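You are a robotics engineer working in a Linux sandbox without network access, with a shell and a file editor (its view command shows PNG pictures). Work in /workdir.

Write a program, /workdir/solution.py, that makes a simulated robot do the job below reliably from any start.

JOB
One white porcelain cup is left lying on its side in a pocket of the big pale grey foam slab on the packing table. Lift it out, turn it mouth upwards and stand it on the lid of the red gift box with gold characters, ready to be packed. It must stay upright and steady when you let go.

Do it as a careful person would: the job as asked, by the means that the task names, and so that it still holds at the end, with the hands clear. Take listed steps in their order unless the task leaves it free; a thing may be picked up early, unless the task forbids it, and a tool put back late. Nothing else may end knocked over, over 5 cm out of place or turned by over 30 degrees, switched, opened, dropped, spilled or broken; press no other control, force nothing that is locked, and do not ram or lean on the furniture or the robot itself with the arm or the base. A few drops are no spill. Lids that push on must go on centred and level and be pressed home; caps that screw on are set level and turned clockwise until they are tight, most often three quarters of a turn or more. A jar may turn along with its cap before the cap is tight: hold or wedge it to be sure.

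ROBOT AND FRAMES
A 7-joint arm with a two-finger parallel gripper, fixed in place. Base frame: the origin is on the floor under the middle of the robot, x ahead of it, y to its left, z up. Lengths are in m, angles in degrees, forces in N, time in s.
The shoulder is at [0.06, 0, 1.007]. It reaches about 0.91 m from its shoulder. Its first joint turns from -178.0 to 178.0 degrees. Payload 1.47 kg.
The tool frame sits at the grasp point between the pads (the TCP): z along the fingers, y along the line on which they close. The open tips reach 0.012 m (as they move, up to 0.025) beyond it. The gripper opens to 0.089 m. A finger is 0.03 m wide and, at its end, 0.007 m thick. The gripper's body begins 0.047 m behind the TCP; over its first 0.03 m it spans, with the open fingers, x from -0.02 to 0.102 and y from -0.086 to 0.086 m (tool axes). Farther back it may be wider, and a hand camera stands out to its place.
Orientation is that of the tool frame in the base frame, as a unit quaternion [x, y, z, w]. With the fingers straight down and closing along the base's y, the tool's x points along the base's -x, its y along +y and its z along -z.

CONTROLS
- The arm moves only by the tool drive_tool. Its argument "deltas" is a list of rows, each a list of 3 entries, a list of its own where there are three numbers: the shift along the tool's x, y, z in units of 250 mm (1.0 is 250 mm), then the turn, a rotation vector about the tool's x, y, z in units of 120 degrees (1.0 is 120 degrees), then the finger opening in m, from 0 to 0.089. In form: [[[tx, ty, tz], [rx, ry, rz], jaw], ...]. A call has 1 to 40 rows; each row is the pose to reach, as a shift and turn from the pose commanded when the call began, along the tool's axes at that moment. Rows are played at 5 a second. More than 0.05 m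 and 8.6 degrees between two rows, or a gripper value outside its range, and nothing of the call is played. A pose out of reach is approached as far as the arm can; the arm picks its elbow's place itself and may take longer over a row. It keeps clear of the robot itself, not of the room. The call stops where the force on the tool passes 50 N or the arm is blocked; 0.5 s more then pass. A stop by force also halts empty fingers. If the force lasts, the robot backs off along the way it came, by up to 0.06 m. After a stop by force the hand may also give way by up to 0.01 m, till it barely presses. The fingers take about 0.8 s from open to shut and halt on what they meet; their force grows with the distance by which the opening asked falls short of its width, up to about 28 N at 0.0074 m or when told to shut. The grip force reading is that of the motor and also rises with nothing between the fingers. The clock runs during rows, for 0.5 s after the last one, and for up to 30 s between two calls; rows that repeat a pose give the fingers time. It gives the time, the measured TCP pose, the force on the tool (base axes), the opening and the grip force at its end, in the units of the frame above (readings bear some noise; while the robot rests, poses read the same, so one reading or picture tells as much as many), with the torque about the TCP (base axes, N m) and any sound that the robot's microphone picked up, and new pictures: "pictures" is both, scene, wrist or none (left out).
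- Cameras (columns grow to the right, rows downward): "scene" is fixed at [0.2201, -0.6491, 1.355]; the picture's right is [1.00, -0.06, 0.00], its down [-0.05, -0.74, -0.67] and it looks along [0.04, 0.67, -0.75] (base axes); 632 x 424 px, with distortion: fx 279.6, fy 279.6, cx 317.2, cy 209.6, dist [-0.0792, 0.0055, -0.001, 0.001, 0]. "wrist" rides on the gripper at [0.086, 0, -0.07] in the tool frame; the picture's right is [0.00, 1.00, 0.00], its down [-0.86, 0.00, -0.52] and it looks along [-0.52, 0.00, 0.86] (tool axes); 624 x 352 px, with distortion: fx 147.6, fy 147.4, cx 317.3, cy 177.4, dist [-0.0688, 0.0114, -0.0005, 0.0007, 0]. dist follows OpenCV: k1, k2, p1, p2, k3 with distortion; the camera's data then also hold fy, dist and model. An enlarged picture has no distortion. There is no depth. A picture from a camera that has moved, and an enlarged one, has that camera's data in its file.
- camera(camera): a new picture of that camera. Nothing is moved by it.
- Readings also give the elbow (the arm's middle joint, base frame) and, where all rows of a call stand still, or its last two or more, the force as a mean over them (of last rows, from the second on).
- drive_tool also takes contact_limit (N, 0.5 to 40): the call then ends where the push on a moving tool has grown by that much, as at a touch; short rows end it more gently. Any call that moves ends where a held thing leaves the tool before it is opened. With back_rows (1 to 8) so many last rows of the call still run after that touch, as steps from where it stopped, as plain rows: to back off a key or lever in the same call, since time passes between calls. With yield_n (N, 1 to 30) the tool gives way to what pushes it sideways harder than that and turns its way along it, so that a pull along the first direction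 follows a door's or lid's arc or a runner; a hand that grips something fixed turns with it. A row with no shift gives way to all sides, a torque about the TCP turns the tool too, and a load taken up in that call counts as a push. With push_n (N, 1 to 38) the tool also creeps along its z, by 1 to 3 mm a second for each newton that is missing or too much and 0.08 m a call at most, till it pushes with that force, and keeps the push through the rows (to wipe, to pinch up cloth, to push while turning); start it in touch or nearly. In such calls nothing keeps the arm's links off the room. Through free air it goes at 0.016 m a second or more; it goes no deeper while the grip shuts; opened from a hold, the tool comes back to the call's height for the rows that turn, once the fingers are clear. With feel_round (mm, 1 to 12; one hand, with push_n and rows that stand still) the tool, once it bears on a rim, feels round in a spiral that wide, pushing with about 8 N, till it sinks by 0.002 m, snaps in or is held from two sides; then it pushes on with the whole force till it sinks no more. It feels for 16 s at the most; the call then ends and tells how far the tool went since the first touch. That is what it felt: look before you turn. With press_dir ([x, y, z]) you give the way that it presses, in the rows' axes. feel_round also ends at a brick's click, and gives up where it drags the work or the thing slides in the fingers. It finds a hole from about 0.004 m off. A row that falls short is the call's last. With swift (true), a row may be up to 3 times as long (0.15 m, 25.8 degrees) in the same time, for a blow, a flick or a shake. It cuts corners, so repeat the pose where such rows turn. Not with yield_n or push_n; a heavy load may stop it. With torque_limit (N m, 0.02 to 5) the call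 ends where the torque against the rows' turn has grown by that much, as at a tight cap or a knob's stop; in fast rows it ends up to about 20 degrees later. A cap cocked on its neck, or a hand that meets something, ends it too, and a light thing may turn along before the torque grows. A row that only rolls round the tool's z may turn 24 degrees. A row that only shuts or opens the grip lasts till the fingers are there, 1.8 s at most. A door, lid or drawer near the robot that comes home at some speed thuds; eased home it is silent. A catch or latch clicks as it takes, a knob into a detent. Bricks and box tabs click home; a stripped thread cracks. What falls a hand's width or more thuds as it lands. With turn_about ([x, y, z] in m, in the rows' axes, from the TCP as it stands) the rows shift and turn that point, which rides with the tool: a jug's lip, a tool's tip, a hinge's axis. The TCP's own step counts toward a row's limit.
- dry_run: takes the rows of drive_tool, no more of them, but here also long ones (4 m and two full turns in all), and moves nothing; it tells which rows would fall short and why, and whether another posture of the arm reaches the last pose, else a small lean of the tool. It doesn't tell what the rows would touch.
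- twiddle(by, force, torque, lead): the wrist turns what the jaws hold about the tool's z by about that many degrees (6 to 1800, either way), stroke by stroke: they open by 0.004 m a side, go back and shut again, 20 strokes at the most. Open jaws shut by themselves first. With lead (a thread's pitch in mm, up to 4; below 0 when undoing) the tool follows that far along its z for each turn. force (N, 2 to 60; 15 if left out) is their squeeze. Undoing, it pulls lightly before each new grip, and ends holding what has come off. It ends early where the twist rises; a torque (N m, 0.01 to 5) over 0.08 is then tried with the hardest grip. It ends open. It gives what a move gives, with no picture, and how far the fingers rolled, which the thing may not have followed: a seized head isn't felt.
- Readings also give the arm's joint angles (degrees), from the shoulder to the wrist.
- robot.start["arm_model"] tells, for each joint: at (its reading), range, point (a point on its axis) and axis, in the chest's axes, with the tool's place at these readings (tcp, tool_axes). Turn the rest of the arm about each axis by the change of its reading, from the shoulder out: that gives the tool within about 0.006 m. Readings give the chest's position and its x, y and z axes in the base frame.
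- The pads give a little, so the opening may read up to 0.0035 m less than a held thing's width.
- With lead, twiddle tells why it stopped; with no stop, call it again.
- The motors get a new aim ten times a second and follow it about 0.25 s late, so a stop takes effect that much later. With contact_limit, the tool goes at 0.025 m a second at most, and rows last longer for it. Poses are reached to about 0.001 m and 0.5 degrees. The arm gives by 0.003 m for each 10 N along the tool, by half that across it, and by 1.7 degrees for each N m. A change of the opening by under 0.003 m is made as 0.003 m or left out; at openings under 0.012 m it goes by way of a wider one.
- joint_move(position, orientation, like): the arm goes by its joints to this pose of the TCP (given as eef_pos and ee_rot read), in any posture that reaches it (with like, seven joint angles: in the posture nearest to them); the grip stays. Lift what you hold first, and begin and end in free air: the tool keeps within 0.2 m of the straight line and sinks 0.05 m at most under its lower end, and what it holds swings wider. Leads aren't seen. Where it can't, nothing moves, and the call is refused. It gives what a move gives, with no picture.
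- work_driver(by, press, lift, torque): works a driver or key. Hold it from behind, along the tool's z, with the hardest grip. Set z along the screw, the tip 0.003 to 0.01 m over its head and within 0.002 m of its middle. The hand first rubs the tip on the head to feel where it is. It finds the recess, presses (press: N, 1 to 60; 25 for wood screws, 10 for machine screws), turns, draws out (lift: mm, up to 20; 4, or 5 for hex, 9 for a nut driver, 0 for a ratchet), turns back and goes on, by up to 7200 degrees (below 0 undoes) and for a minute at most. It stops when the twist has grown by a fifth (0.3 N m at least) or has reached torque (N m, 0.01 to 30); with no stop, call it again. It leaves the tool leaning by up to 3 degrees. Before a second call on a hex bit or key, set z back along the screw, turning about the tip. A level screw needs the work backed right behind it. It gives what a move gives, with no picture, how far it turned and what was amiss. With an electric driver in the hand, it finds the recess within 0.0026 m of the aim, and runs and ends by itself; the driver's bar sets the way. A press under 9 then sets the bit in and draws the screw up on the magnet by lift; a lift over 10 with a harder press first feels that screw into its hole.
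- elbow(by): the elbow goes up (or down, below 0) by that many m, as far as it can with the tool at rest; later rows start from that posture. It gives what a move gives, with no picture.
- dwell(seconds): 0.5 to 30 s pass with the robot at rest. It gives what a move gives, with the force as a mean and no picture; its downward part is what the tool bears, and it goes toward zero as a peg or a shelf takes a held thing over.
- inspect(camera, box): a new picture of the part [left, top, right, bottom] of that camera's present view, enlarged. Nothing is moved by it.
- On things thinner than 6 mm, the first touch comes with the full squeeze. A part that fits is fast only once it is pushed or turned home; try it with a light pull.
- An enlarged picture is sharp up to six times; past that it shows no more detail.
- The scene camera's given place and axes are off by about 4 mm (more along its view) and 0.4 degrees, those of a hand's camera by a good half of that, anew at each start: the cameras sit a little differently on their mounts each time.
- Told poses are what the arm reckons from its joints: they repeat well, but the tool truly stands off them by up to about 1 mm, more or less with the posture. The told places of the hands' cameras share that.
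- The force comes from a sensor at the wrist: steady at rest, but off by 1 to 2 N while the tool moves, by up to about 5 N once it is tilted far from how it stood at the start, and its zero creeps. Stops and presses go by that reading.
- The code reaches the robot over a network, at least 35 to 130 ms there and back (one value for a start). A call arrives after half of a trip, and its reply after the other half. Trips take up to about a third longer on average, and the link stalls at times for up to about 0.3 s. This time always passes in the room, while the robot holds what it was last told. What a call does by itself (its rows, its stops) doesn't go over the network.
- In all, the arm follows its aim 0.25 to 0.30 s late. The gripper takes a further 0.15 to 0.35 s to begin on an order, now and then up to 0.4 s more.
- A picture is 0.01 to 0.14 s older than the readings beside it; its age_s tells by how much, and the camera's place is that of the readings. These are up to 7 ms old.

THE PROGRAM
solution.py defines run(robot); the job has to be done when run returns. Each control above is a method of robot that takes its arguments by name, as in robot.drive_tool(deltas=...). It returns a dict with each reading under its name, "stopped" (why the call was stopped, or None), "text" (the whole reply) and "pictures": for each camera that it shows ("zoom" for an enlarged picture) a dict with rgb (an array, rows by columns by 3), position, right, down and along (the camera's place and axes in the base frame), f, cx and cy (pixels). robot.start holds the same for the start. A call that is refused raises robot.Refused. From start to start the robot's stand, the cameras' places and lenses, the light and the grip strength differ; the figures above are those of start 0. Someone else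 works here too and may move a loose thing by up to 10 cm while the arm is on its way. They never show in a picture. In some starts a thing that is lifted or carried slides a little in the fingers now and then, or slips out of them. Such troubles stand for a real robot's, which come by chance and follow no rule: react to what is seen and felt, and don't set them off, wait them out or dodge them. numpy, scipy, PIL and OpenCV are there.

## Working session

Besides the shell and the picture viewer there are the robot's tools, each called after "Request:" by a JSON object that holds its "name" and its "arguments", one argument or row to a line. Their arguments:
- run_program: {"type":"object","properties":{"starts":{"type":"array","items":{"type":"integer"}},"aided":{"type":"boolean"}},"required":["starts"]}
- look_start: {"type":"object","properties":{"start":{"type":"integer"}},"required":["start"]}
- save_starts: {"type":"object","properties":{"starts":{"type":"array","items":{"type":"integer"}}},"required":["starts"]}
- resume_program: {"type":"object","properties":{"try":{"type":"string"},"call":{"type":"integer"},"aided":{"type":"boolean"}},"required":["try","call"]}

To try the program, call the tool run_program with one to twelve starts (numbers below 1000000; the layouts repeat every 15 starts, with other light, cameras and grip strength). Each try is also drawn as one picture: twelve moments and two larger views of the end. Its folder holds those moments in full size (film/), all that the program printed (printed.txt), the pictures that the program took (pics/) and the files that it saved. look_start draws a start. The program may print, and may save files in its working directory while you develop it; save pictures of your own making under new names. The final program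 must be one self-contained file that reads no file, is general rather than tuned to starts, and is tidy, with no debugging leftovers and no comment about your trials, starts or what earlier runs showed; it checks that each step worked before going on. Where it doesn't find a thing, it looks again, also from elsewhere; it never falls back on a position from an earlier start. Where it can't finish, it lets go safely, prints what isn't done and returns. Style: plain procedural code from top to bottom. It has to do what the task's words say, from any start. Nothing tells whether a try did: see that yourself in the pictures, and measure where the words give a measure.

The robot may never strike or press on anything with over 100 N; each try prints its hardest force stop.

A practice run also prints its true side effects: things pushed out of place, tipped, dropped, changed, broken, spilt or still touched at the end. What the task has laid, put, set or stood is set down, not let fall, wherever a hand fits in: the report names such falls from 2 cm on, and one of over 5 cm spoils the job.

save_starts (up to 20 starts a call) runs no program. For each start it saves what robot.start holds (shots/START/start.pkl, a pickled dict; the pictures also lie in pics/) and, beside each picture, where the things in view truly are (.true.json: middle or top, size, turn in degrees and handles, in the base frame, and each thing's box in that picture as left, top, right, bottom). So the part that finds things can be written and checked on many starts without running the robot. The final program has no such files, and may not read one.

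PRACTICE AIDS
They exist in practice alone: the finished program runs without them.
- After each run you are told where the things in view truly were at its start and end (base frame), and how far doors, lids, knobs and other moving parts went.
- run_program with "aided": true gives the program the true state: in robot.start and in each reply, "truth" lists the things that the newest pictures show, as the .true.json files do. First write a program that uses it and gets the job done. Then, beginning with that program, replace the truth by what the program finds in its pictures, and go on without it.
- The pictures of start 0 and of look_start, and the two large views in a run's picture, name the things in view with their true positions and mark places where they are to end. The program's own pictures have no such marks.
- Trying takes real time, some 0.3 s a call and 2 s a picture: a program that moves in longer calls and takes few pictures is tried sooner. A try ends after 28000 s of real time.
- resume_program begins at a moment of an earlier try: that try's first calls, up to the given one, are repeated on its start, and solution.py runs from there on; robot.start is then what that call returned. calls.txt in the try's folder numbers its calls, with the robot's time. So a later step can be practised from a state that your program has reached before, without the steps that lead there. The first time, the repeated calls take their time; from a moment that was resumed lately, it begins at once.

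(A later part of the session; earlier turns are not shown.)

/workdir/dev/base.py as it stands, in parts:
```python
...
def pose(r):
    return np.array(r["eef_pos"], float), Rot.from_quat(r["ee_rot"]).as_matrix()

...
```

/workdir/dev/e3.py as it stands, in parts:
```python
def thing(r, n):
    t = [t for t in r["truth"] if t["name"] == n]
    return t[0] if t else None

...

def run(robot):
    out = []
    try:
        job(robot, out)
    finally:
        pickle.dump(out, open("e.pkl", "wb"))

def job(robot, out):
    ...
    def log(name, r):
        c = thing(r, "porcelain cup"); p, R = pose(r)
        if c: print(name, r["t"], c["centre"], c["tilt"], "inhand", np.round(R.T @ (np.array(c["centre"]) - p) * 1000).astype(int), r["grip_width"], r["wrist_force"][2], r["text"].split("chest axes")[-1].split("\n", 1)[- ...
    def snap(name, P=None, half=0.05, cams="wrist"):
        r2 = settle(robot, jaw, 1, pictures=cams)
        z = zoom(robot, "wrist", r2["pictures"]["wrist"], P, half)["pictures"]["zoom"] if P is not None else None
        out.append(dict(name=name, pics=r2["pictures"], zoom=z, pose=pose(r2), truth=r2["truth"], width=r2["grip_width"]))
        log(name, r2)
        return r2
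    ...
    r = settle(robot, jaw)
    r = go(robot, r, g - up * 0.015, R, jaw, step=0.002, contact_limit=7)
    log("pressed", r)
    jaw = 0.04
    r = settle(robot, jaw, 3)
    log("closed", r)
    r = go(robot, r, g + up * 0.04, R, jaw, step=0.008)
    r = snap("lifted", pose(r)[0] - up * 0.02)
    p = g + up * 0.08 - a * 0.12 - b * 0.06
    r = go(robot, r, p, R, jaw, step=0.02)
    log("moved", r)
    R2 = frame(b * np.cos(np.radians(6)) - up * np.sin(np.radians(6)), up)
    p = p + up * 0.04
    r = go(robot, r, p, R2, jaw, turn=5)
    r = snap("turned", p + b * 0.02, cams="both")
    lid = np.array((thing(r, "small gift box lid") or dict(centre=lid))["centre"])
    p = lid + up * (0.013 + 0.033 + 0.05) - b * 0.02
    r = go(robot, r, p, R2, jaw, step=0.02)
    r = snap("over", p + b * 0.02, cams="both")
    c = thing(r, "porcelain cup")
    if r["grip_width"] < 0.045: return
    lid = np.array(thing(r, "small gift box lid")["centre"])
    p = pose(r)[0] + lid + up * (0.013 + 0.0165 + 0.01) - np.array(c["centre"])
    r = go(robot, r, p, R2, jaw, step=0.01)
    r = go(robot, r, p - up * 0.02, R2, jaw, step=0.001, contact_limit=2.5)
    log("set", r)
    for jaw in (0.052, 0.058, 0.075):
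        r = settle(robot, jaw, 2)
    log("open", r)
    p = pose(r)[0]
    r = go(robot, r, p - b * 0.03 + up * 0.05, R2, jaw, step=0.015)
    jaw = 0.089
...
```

View /workdir/runs/004_start2/film.png

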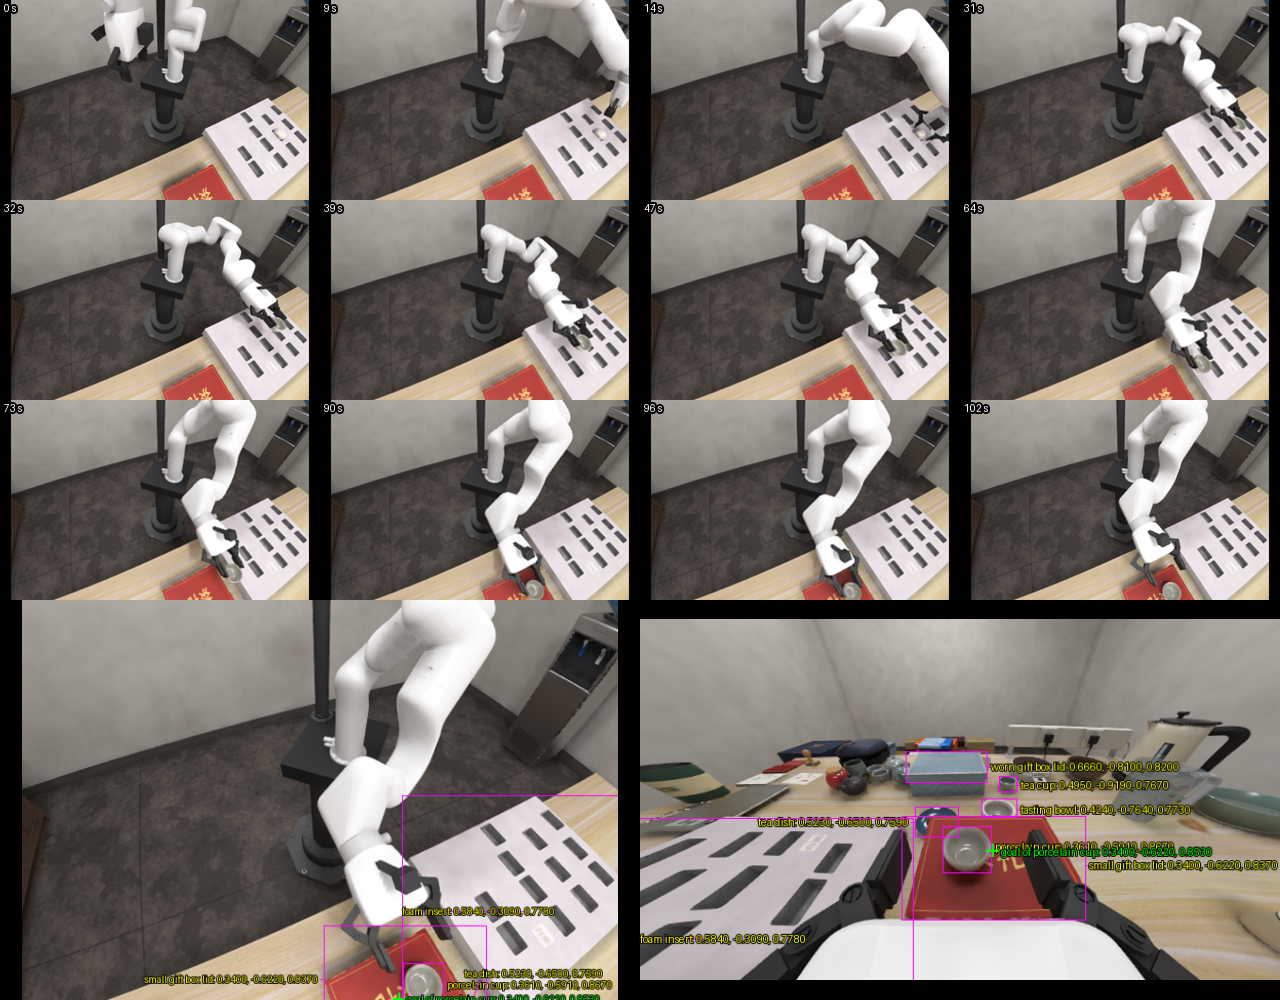

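```bash
cd /workdir; python3 - <<'EOF'
s=open('dev/e3.py').read()
s=s.replace('''def run(robot):
    out = []
''','''import builtins
LOG = open("log.txt", "w")
def print(*a):
    builtins.print(*a, file=LOG, flush=True)

AX = np.array([0.06, 0.0])
def tool(yaw, pitch):
    return Rot.from_euler("ZYX", [yaw, -pitch, 180], degrees=True).as_matrix()

def sweep(robot, r, p1, yaw1, pitch1, jaw, step=0.02, turn=5):
    p0, R0 = pose(r)
    yaw0 = np.degrees(np.arctan2(R0[0, 1], -R0[1, 1])) * -1
    h = np.cross([0, 0, 1.], R0[:, 1])
    yaw0 = np.degrees(np.arctan2(h[1], h[0])); pitch0 = np.degrees(np.arctan2(R0[2, 0], R0[:, 0] @ h))
    pol = lambda p: [np.hypot(*(p[:2] - AX)), np.arctan2(p[1] - AX[1], p[0] - AX[0]), p[2]]
    A = np.r_[pol(p0), yaw0, pitch0]; B = np.r_[pol(p1), yaw1, pitch1]
    n = int(min(38, max(2, np.linalg.norm(p1 - p0) / step, np.hypot(*(B - A)[3:]) / turn)))
    rows = []
    for k in list(range(1, n + 1)) + [n]:
        c = A + (B - A) * k / n
        p = np.r_[AX + c[0] * np.array([np.cos(c[1]), np.sin(c[1])]), c[2]]
        rows.append([(R0.T @ (p - p0) / .25).tolist(), (Rot.from_matrix(R0.T @ tool(c[3], c[4])).as_rotvec(degrees=True) / 120).tolist(), jaw])
    r = robot.drive_tool(deltas=rows)
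    print("sweep", np.round(pose(r)[0] - p1, 3), r["stopped"], r["joint angles"], r["text"].split("chest axes")[-1].split("\\n", 1)[1:])
    return r

def run(robot):
    out = []
''')
a=s.index('    p = g + up * 0.08 - a'); b=s.index('    r = snap("over"')
s=s[:a]+'''    az = np.arctan2(g[1], g[0] - 0.06)
    e = np.array([np.cos(az), np.sin(az), 0])
    p = np.array([0.06, 0, 0.94]) + 0.69 * e
    r = sweep(robot, r, p, np.degrees(az), 84, jaw)
    r = snap("turned", p + e * 0.02, cams="both")
    lid = np.array((thing(r, "small gift box lid") or dict(centre=lid))["centre"])
    p = lid + up * (0.013 + 0.033 + 0.045) - b * 0.024
    R2 = tool(-45, 84)
    r = sweep(robot, r, p, -45, 84, jaw)
'''+s[b:]
s=s.replace('''    if r["grip_width"] < 0.045: return''','''    if r["grip_width"] < 0.045:
        robot.dwell(seconds=3)
        snap("lost", cams="both")
        return''')
open('dev/e3.py','w').write(s)
EOF
cat dev/base.py dev/e3.py > solution.py
```

```text
(no output)
```

Request:
{"name": "run_program", "arguments": {
  "starts": [5,6,7,9,10,11,12,13,14,15],
  "aided": true
}}

```text
start 5: the program ran to its end; ended at 46 s after 33 calls; force stops 0; side effects: none; picture: runs/005_start5/film.png
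truly, at the start (base frame, m): porcelain cup middle [0.65, -0.259, 0.803], turned 115.0 degrees; small gift box lid middle [0.34, -0.622, 0.837], turned -135.0 degrees; small gift box middle [0.34, -0.622, 0.798], turned -135.0 degrees
truly, at the end (base frame, m): porcelain cup middle [0.338, -0.622, 0.867], turned -31.0 degrees; small gift box lid middle [0.34, -0.622, 0.837], turned -135.0 degrees; tasting bowl middle [0.424, -0.764, 0.773], turned -135.0 degrees; pressed tea button middle [0.513, -0.661, 0.761], turned -135.0 degrees; tea dish middle [0.523, -0.65, 0.759], turned -135.0 degrees; pressed tea button middle [0.534, -0.64, 0.761], turned -135.0 degrees; tea cup middle [0.495, -0.919, 0.767], turned -135.0 degrees; foam insert middle [0.585, -0.309, 0.778], turned -45.0 degrees; dial middle [0.0, -0.849, 0.798], turned to 0.0 degrees (shut 0.0, open 355.0); tea timer middle [0.0, -0.849, 0.767], turned -135.0 degrees; worn gift box lid middle [0.666, -0.81, 0.82], turned -133.0 degrees
truly, parts that move: tea scale tare button slides from 0 (shut) to 2 (open) mm: -0 at the start, -0 to -0 on the way, -0 at the end; dial turns from 0 (shut) to 355 (open) degrees: 0 at the start, 0 to 0 on the way, 0 at the end; turntable key slides from 0 (shut) to 2 (open) mm: -0 at the start, -0 to -0 on the way, -0 at the end

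start 6: the program ran to its end; ended at 50 s after 33 calls; force stops 0; side effects: none; picture: runs/005_start6/film.png
truly, at the start (base frame, m): porcelain cup middle [0.721, -0.259, 0.803], turned 115.0 degrees; small gift box lid middle [0.41, -0.622, 0.837], turned -135.0 degrees
truly, at the end (base frame, m): porcelain cup middle [0.41, -0.622, 0.867], turned -30.0 degrees; small gift box lid middle [0.41, -0.622, 0.837], turned -135.0 degrees; tasting bowl middle [0.495, -0.764, 0.773], turned -135.0 degrees; pressed tea button middle [0.583, -0.661, 0.761], turned -135.0 degrees; tea dish middle [0.594, -0.65, 0.759], turned -135.0 degrees; pressed tea button middle [0.605, -0.64, 0.761], turned -135.0 degrees; tea cup middle [0.566, -0.919, 0.767], turned -135.0 degrees; foam insert middle [0.655, -0.309, 0.778], turned -45.0 degrees; dial middle [0.071, -0.849, 0.798], turned to 0.0 degrees (shut 0.0, open 355.0); tea timer middle [0.071, -0.849, 0.767], turned -135.0 degrees; worn gift box lid middle [0.736, -0.81, 0.82], turned -133.0 degrees
truly, parts that move: tea scale tare button slides from 0 (shut) to 2 (open) mm: -0 at the start, -0 to -0 on the way, -0 at the end; dial turns from 0 (shut) to 355 (open) degrees: 0 at the start, 0 to 0 on the way, 0 at the end; turntable key slides from 0 (shut) to 2 (open) mm: -0 at the start, -0 to -0 on the way, -0 at the end

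start 7: the program ran to its end; ended at 47 s after 33 calls; force stops 0; side effects: none; picture: runs/005_start7/film.png
truly, at the start (base frame, m): porcelain cup middle [0.685, -0.224, 0.803], turned 115.0 degrees; small gift box lid middle [0.375, -0.587, 0.837], turned -135.0 degrees; small gift box middle [0.375, -0.587, 0.798], turned -135.0 degrees
truly, at the end (base frame, m): porcelain cup middle [0.374, -0.587, 0.867], turned -31.0 degrees; small gift box lid middle [0.375, -0.587, 0.837], turned -135.0 degrees; small gift box middle [0.375, -0.587, 0.798], turned -135.0 degrees; tasting bowl middle [0.46, -0.728, 0.773], turned -135.0 degrees; pressed tea button middle [0.548, -0.626, 0.761], turned -135.0 degrees; tea dish middle [0.559, -0.615, 0.759], turned -135.0 degrees; pressed tea button middle [0.569, -0.604, 0.761], turned -135.0 degrees; tea cup middle [0.531, -0.884, 0.767], turned -135.0 degrees; foam insert middle [0.619, -0.274, 0.778], turned -45.0 degrees; dial middle [0.036, -0.813, 0.798], turned to 0.0 degrees (shut 0.0, open 355.0); tea timer middle [0.036, -0.813, 0.767], turned -135.0 degrees; worn gift box lid middle [0.701, -0.775, 0.82], turned -133.0 degrees
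truly, parts that move: tea scale tare button slides from 0 (shut) to 2 (open) mm: -0 at the start, -0 to -0 on the way, -0 at the end; dial turns from 0 (shut) to 355 (open) degrees: 0 at the start, 0 to 0 on the way, 0 at the end; turntable key slides from 0 (shut) to 2 (open) mm: -0 at the start, -0 to -0 on the way, -0 at the end

start 9: the program ran to its end; ended at 47 s after 33 calls; force stops 0; side effects: none; picture: runs/005_start9/film.png
truly, at the start (base frame, m): porcelain cup middle [0.65, -0.259, 0.803], turned 115.0 degrees; small gift box lid middle [0.34, -0.622, 0.837], turned -135.0 degrees; foam insert middle [0.585, -0.309, 0.778], turned -45.0 degrees
truly, at the end (base frame, m): porcelain cup middle [0.34, -0.622, 0.867], turned -30.0 degrees; small gift box lid middle [0.34, -0.622, 0.837], turned -135.0 degrees; small gift box middle [0.34, -0.622, 0.798], turned -135.0 degrees; tasting bowl middle [0.424, -0.764, 0.773], turned -135.0 degrees; pressed tea button middle [0.513, -0.661, 0.761], turned -135.0 degrees; tea dish middle [0.523, -0.65, 0.759], turned -135.0 degrees; pressed tea button middle [0.534, -0.64, 0.761], turned -135.0 degrees; foam insert middle [0.584, -0.309, 0.778], turned -45.0 degrees; tea cup middle [0.495, -0.919, 0.767], turned -135.0 degrees; dial middle [0.0, -0.849, 0.798], turned to 0.0 degrees (shut 0.0, open 355.0); tea timer middle [0.0, -0.849, 0.767], turned -135.0 degrees; worn gift box lid middle [0.666, -0.81, 0.82], turned -133.0 degrees
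truly, parts that move: tea scale tare button slides from 0 (shut) to 2 (open) mm: -0 at the start, -0 to -0 on the way, -0 at the end; dial turns from 0 (shut) to 355 (open) degrees: 0 at the start, 0 to 0 on the way, 0 at the end; turntable key slides from 0 (shut) to 2 (open) mm: -0 at the start, -0 to -0 on the way, -0 at the end

start 10: the program ran to its end; ended at 48 s after 33 calls; force stops 0; side effects: none; picture: runs/005_start10/film.png
truly, at the start (base frame, m): porcelain cup middle [0.65, -0.259, 0.803], turned 115.0 degrees; small gift box lid middle [0.339, -0.622, 0.837], turned -135.0 degrees; foam insert middle [0.585, -0.309, 0.778], turned -45.0 degrees
truly, at the end (base frame, m): porcelain cup middle [0.339, -0.623, 0.867], turned -30.0 degrees; small gift box lid middle [0.339, -0.622, 0.837], turned -135.0 degrees; small gift box middle [0.339, -0.622, 0.798], turned -135.0 degrees; tasting bowl middle [0.424, -0.764, 0.773], turned -135.0 degrees; pressed tea button middle [0.513, -0.661, 0.761], turned -135.0 degrees; tea dish middle [0.523, -0.651, 0.759], turned -135.0 degrees; pressed tea button middle [0.534, -0.64, 0.761], turned -135.0 degrees; tea cup middle [0.495, -0.919, 0.767], turned -135.0 degrees; foam insert middle [0.585, -0.309, 0.778], turned -45.0 degrees; dial middle [0.0, -0.849, 0.798], turned to 0.0 degrees (shut 0.0, open 355.0); tea timer middle [0.0, -0.849, 0.767], turned -135.0 degrees; worn gift box lid middle [0.665, -0.81, 0.82], turned -133.0 degrees
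truly, parts that move: tea scale tare button slides from 0 (shut) to 2 (open) mm: -0 at the start, -0 to -0 on the way, -0 at the end; dial turns from 0 (shut) to 355 (open) degrees: 0 at the start, 0 to 0 on the way, 0 at the end; turntable key slides from 0 (shut) to 2 (open) mm: -0 at the start, -0 to -0 on the way, -0 at the end

start 11: the program ran to its end; ended at 46 s after 33 calls; force stops 0; side effects: none; picture: runs/005_start11/film.png
truly, at the start (base frame, m): porcelain cup middle [0.65, -0.259, 0.803], turned 115.0 degrees; small gift box lid middle [0.34, -0.622, 0.837], turned -135.0 degrees
truly, at the end (base frame, m): porcelain cup middle [0.34, -0.622, 0.867], turned -30.0 degrees; small gift box lid middle [0.34, -0.622, 0.837], turned -135.0 degrees; small gift box middle [0.34, -0.622, 0.798], turned -135.0 degrees; tasting bowl middle [0.424, -0.764, 0.773], turned -135.0 degrees; pressed tea button middle [0.513, -0.661, 0.761], turned -135.0 degrees; tea dish middle [0.523, -0.65, 0.759], turned -135.0 degrees; pressed tea button middle [0.534, -0.64, 0.761], turned -135.0 degrees; tea cup middle [0.495, -0.919, 0.767], turned -135.0 degrees; foam insert middle [0.584, -0.309, 0.778], turned -45.0 degrees; dial middle [0.0, -0.849, 0.798], turned to 0.0 degrees (shut 0.0, open 355.0); tea timer middle [0.0, -0.849, 0.767], turned -135.0 degrees; worn gift box lid middle [0.666, -0.81, 0.82], turned -133.0 degrees
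truly, parts that move: tea scale tare button slides from 0 (shut) to 2 (open) mm: -0 at the start, -0 to -0 on the way, -0 at the end; dial turns from 0 (shut) to 355 (open) degrees: 0 at the start, 0 to 0 on the way, 0 at the end; turntable key slides from 0 (shut) to 2 (open) mm: -0 at the start, -0 to -0 on the way, -0 at the end

start 12: the program ran to its end; ended at 47 s after 33 calls; force stops 0; side effects: none; picture: runs/005_start12/film.png
truly, at the start (base frame, m): porcelain cup middle [0.65, -0.259, 0.803], turned 115.0 degrees; small gift box lid middle [0.339, -0.622, 0.837], turned -135.0 degrees; foam insert middle [0.585, -0.309, 0.778], turned -45.0 degrees; small gift box middle [0.339, -0.622, 0.798], turned -135.0 degrees
truly, at the end (base frame, m): porcelain cup middle [0.339, -0.622, 0.867], turned -29.0 degrees; small gift box lid middle [0.339, -0.622, 0.837], turned -135.0 degrees; tasting bowl middle [0.424, -0.764, 0.773], turned -135.0 degrees; pressed tea button middle [0.513, -0.661, 0.761], turned -135.0 degrees; tea dish middle [0.523, -0.651, 0.759], turned -135.0 degrees; pressed tea button middle [0.534, -0.64, 0.761], turned -135.0 degrees; tea cup middle [0.495, -0.919, 0.767], turned -135.0 degrees; foam insert middle [0.584, -0.309, 0.778], turned -45.0 degrees; dial middle [0.0, -0.849, 0.798], turned to 0.0 degrees (shut 0.0, open 355.0); tea timer middle [0.0, -0.849, 0.767], turned -135.0 degrees; worn gift box lid middle [0.665, -0.81, 0.82], turned -133.0 degrees
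truly, parts that move: tea scale tare button slides from 0 (shut) to 2 (open) mm: -0 at the start, -0 to -0 on the way, -0 at the end; dial turns from 0 (shut) to 355 (open) degrees: 0 at the start, 0 to 0 on the way, 0 at the end; turntable key slides from 0 (shut) to 2 (open) mm: -0 at the start, -0 to -0 on the way, -0 at the end

start 13: the program ran to its end; ended at 47 s after 33 calls; force stops 0; side effects: none; picture: runs/005_start13/film.png
truly, at the start (base frame, m): porcelain cup middle [0.65, -0.259, 0.803], turned 115.0 degrees; small gift box lid middle [0.34, -0.622, 0.837], turned -135.0 degrees; foam insert middle [0.585, -0.309, 0.778], turned -45.0 degrees; small gift box middle [0.34, -0.622, 0.798], turned -135.0 degrees
truly, at the end (base frame, m): porcelain cup middle [0.339, -0.622, 0.867], turned -30.0 degrees; small gift box lid middle [0.34, -0.622, 0.837], turned -135.0 degrees; tasting bowl middle [0.424, -0.764, 0.773], turned -135.0 degrees; pressed tea button middle [0.513, -0.661, 0.761], turned -135.0 degrees; tea dish middle [0.523, -0.65, 0.759], turned -135.0 degrees; pressed tea button middle [0.534, -0.64, 0.761], turned -135.0 degrees; tea cup middle [0.495, -0.919, 0.767], turned -135.0 degrees; foam insert middle [0.585, -0.309, 0.778], turned -45.0 degrees; dial middle [0.0, -0.849, 0.798], turned to 0.0 degrees (shut 0.0, open 355.0); tea timer middle [0.0, -0.849, 0.767], turned -135.0 degrees; worn gift box lid middle [0.666, -0.81, 0.82], turned -133.0 degrees
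truly, parts that move: tea scale tare button slides from 0 (shut) to 2 (open) mm: -0 at the start, -0 to -0 on the way, -0 at the end; dial turns from 0 (shut) to 355 (open) degrees: 0 at the start, 0 to 0 on the way, 0 at the end; turntable key slides from 0 (shut) to 2 (open) mm: -0 at the start, -0 to -0 on the way, -0 at the end

start 14: the program ran to its end; ended at 48 s after 33 calls; force stops 0; side effects: none; picture: runs/005_start14/film.png
truly, at the start (base frame, m): porcelain cup middle [0.65, -0.259, 0.803], turned 115.0 degrees; small gift box lid middle [0.339, -0.622, 0.837], turned -135.0 degrees; small gift box middle [0.339, -0.622, 0.798], turned -135.0 degrees; foam insert middle [0.585, -0.309, 0.778], turned -45.0 degrees
truly, at the end (base frame, m): porcelain cup middle [0.339, -0.622, 0.867], turned -30.0 degrees; small gift box lid middle [0.339, -0.622, 0.837], turned -135.0 degrees; tasting bowl middle [0.424, -0.764, 0.773], turned -135.0 degrees; tea dish middle [0.523, -0.651, 0.759], turned -135.0 degrees; tea cup middle [0.495, -0.919, 0.767], turned -135.0 degrees; foam insert middle [0.584, -0.309, 0.778], turned -45.0 degrees; dial middle [0.0, -0.849, 0.798], turned to 0.0 degrees (shut 0.0, open 355.0); tea timer middle [0.0, -0.849, 0.767], turned -135.0 degrees; worn gift box lid middle [0.665, -0.81, 0.82], turned -133.0 degrees
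truly, parts that move: tea scale tare button slides from 0 (shut) to 2 (open) mm: -0 at the start, -0 to -0 on the way, -0 at the end; dial turns from 0 (shut) to 355 (open) degrees: 0 at the start, 0 to 0 on the way, 0 at the end; turntable key slides from 0 (shut) to 2 (open) mm: -0 at the start, -0 to -0 on the way, -0 at the end

start 15: the program ran to its end; ended at 48 s after 33 calls; force stops 0; side effects: none; picture: runs/005_start15/film.png
truly, at the start (base frame, m): porcelain cup middle [0.721, -0.259, 0.803], turned 115.0 degrees; small gift box lid middle [0.41, -0.622, 0.837], turned -135.0 degrees
truly, at the end (base frame, m): porcelain cup middle [0.41, -0.623, 0.867], turned -31.0 degrees; small gift box lid middle [0.41, -0.622, 0.837], turned -135.0 degrees; tasting bowl middle [0.495, -0.764, 0.773], turned -135.0 degrees; pressed tea button middle [0.583, -0.661, 0.761], turned -135.0 degrees; tea dish middle [0.594, -0.65, 0.759], turned -135.0 degrees; pressed tea button middle [0.605, -0.64, 0.761], turned -135.0 degrees; tea cup middle [0.566, -0.919, 0.767], turned -135.0 degrees; foam insert middle [0.655, -0.309, 0.778], turned -45.0 degrees; dial middle [0.071, -0.849, 0.798], turned to 0.0 degrees (shut 0.0, open 355.0); tea timer middle [0.071, -0.849, 0.767], turned -135.0 degrees; worn gift box lid middle [0.736, -0.81, 0.82], turned -133.0 degrees
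truly, parts that move: tea scale tare button slides from 0 (shut) to 2 (open) mm: -0 at the start, -0 to -0 on the way, -0 at the end; dial turns from 0 (shut) to 355 (open) degrees: 0 at the start, 0 to 0 on the way, 0 at the end; turntable key slides from 0 (shut) to 2 (open) mm: -0 at the start, -0 to -0 on the way, -0 at the end
```

```bash
cd /workdir; cut -c1-150 runs/005_start5/log.txt; for s in 6 7 9 10 11 12 13 14 15; do echo -n "$s: "; grep -E "^(closed|lifted|turned|over|set)" runs/005_start$s/log.txt | sed -E 's/^[a-z]+ [0-9.]+ \[[^]]*\] ([0-9]+) inhand (\[[^]]*\]).*/\1\2/' | tr -s ' ' | tr '\n' ' '; grep sweep runs/005_start$s/log.txt | tail -1| cut -c1-100; done; python3 -c "
import pickle, numpy as np, cv2, glob
rows=[]
for d in ['004_start1','004_start8','005_start5','005_start11']:
    o={x['name']:x for x in pickle.load(open('runs/'+d+'/e.pkl','rb'))}
    R=lambda im: cv2.resize(im,(416,234),interpolation=cv2.INTER_AREA)
    rows.append(np.hstack([R(o['survey']['pics']['wrist']['rgb'])]+[R(o[k]['zoom']['rgb']) for k in ('side-1','pre','over')]))
cv2.imwrite('pics/e3a.png',np.vstack(rows)[:,:,::-1])
"
```

```text
survey 3.7 [0.65, -0.259, 0.803] 84 inhand [  6 -77 291] 0.0887 0.3 
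side-1 6.3 [0.65, -0.259, 0.803] 84 inhand [ 10 -70 116] 0.0887 0.3 
side1 10.0 [0.65, -0.259, 0.803] 84 inhand [  9  70 116] 0.0887 0.4 
pre 13.6 [0.65, -0.259, 0.803] 84 inhand [-15   0  58] 0.0887 0.2 
go [ 0.661 -0.248  0.811] [ 0.0005 -0.0008  0.0116] stopped in row 10: the force on the tool changed by as much 
pressed 18.5 [0.65, -0.259, 0.801] 84 inhand [-15  -1  22] 0.0639 3.1 stopped in row 10: the force on the tool changed by as much as was asked; the co
closed 20.4 [0.65, -0.259, 0.801] 86 inhand [-16   0  23] 0.0541 5.2 
lifted 22.9 [0.649, -0.261, 0.84] 86 inhand [-16   1  23] 0.0541 -0.4 
sweep [-0.    -0.001  0.   ] None [-70.0, 75.0, 70.3, 114.8, 0.6, -63.4, -66.2] []
turned 28.7 [0.717, -0.274, 0.921] 2 inhand [-17   1  24] 0.0541 -0.6 
sweep [-0.001  0.    -0.001] None [-132.3, 76.1, 68.3, 123.6, -25.3, -37.5, -54.8] []
over 35.3 [0.336, -0.62, 0.914] 2 inhand [-11   1  22] 0.0541 0.0 
go [ 0.326 -0.606  0.87 ] [-0.0002 -0.0002  0.0105] stopped in row 12: the force on the tool changed by as much 
set 39.6 [0.34, -0.622, 0.867] 2 inhand [-11   1  22] 0.0541 0.9 stopped in row 12: the force on the tool changed by as much as was asked; the co
open 43.3 [0.338, -0.622, 0.867] 0 inhand [-11   3  21] 0.0748 0.5 
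end 45.8 [0.338, -0.622, 0.867] 0 inhand [-58   2  55] 0.0887 -0.1 
6: 85[-16 0 24] 85[-15 0 24] 1[-16 0 24] 1[-15 0 23] 1[-15 0 23] sweep [-0.001  0.    -0.001] None [-118.3, 74.0, 65.6, 117.0, -19.6, -43.5, -53.8] []
7: 84[-15 0 25] 84[-15 0 24] 0[-16 -1 24] 0[-17 0 25] 0[-16 -1 25] sweep [-0.001  0.001 -0.002] None [-121.2, 63.9, 57.8, 126.3, -26.8, -49.9, -40.4] []
9: 85[-16 0 24] 85[-16 1 24] 1[-16 0 24] 1[-15 0 24] 1[-15 0 24] sweep [ 0.     0.    -0.002] None [-136.8, 93.6, 83.8, 125.5, -0.2, -34.2, -93.4] []
10: 85[-15 0 23] 85[-15 -1 23] 1[-16 0 23] 1[-16 0 24] 1[-15 0 23] sweep [-0.    -0.    -0.001] None [-135.9, 86.8, 77.9, 125.2, -10.8, -34.5, -78.0] []
11: 85[-16 0 24] 85[-15 0 24] 2[-15 0 23] 1[-15 0 23] 1[-15 0 23] sweep [-0.001  0.001 -0.001] None [-136.0, 86.6, 77.6, 125.4, -11.7, -34.5, -77.0] []
12: 85[-16 0 23] 85[-17 1 24] 1[-16 1 23] 1[-16 1 23] 1[-16 0 23] sweep [ 0.001 -0.     0.001] None [-135.5, 85.7, 77.7, 125.3, -10.7, -34.8, -77.0] []
13: 85[-16 0 24] 85[-16 0 24] 1[-15 0 23] 1[-15 0 24] 1[-15 0 23] sweep [ 0.001 -0.001  0.   ] None [-135.5, 86.5, 77.6, 124.9, -11.8, -34.3, -77.0] []
14: 86[-16 0 23] 86[-16 0 24] 2[-16 0 24] 1[-16 0 23] 1[-16 0 23] sweep [-0.    -0.001  0.001] None [-135.8, 86.9, 78.0, 125.1, -11.3, -34.6, -77.8] []
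15: 84[-16 1 24] 84[-16 0 23] 0[-16 0 24] 3[-11 1 21] 3[-12 0 21] sweep [-0.001 -0.    -0.   ] None [-106.0, 58.5, 44.8, 113.6, -29.4, -50.0, -24.1] []
```

View /workdir/pics/e3a.png

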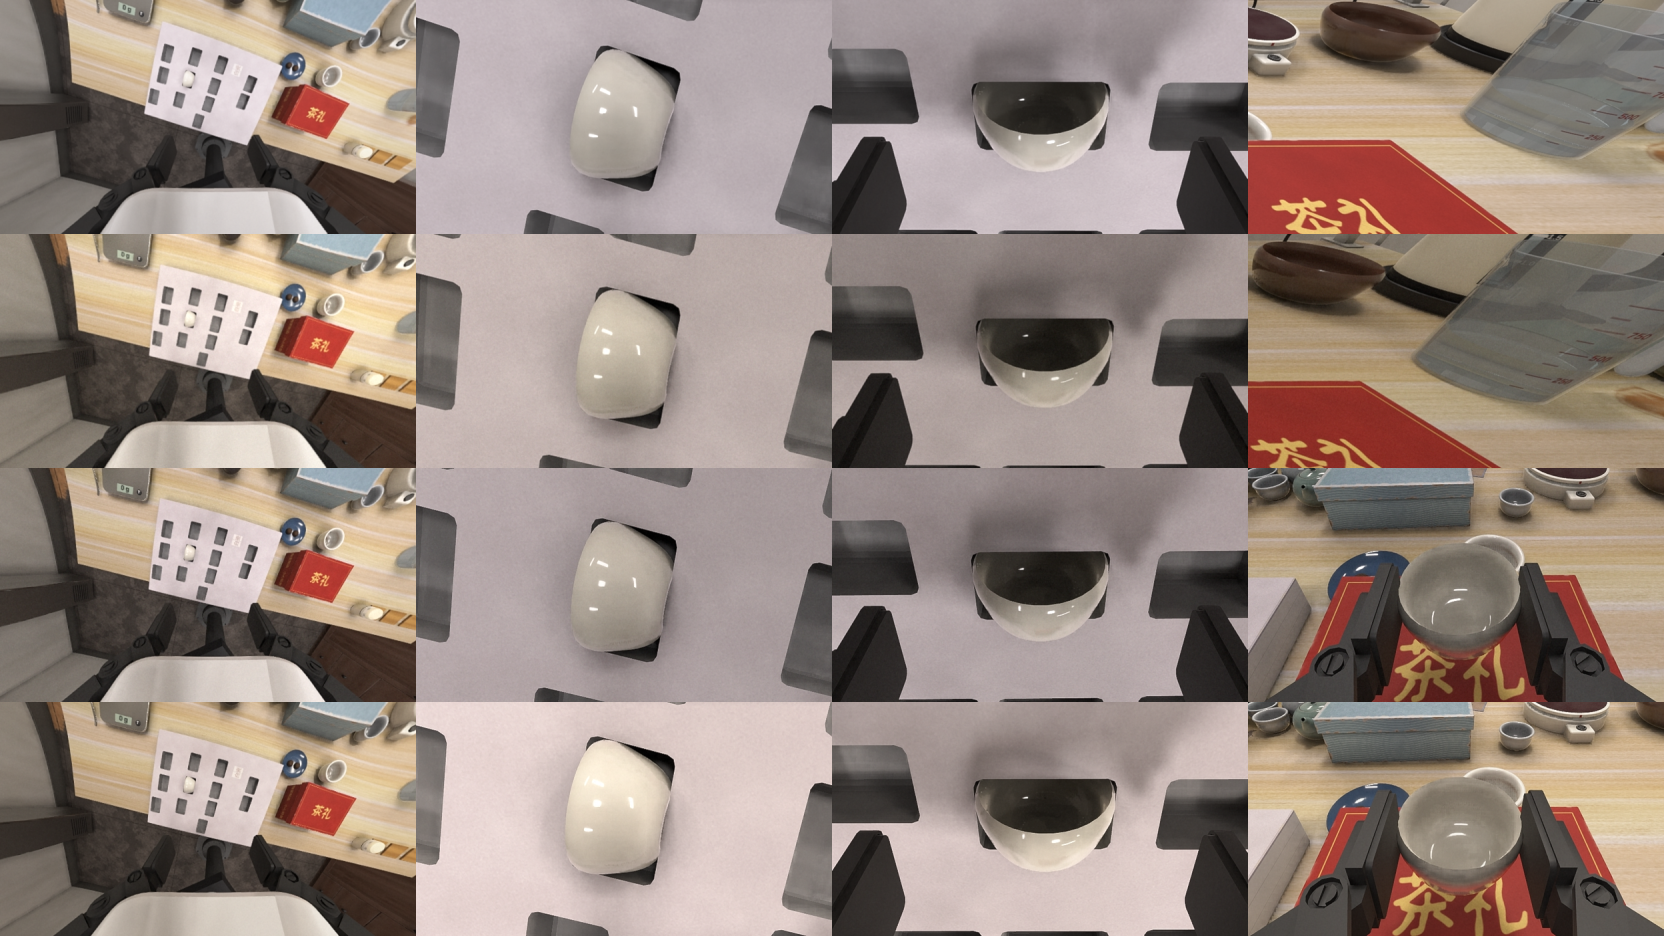

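```bash
cd /workdir; python3 -c "
import pickle, numpy as np, cv2, glob
rows=[]
def Y(im,s=1.5):
    f=cv2.GaussianBlur(im.astype(np.float32),(0,0),s)+4
    y=np.log(f[...,1]/f[...,2]); 
    pale=f.min(2)>np.percentile(f.min(2),60)
    y-=np.median(y[pale])
    return cv2.applyColorMap(np.clip((y+0.1)/0.5*255,0,255).astype(np.uint8),cv2.COLORMAP_TURBO)[:,:,::-1]
for d in ['004_start8','005_start11']:
    o={x['name']:x for x in pickle.load(open('runs/'+d+'/e.pkl','rb'))}
    R=lambda im: cv2.resize(im,(416,234),interpolation=cv2.INTER_AREA)
    ims=[o[k]['zoom']['rgb'] for k in ('survey','side1','pre','lifted')]
    rows.append(np.hstack([R(i) for i in ims])); rows.append(np.hstack([R(Y(i)) for i in ims]))
cv2.imwrite('pics/e3b.png',np.vstack(rows)[:,:,::-1])
"
```

```text
(no output)
```

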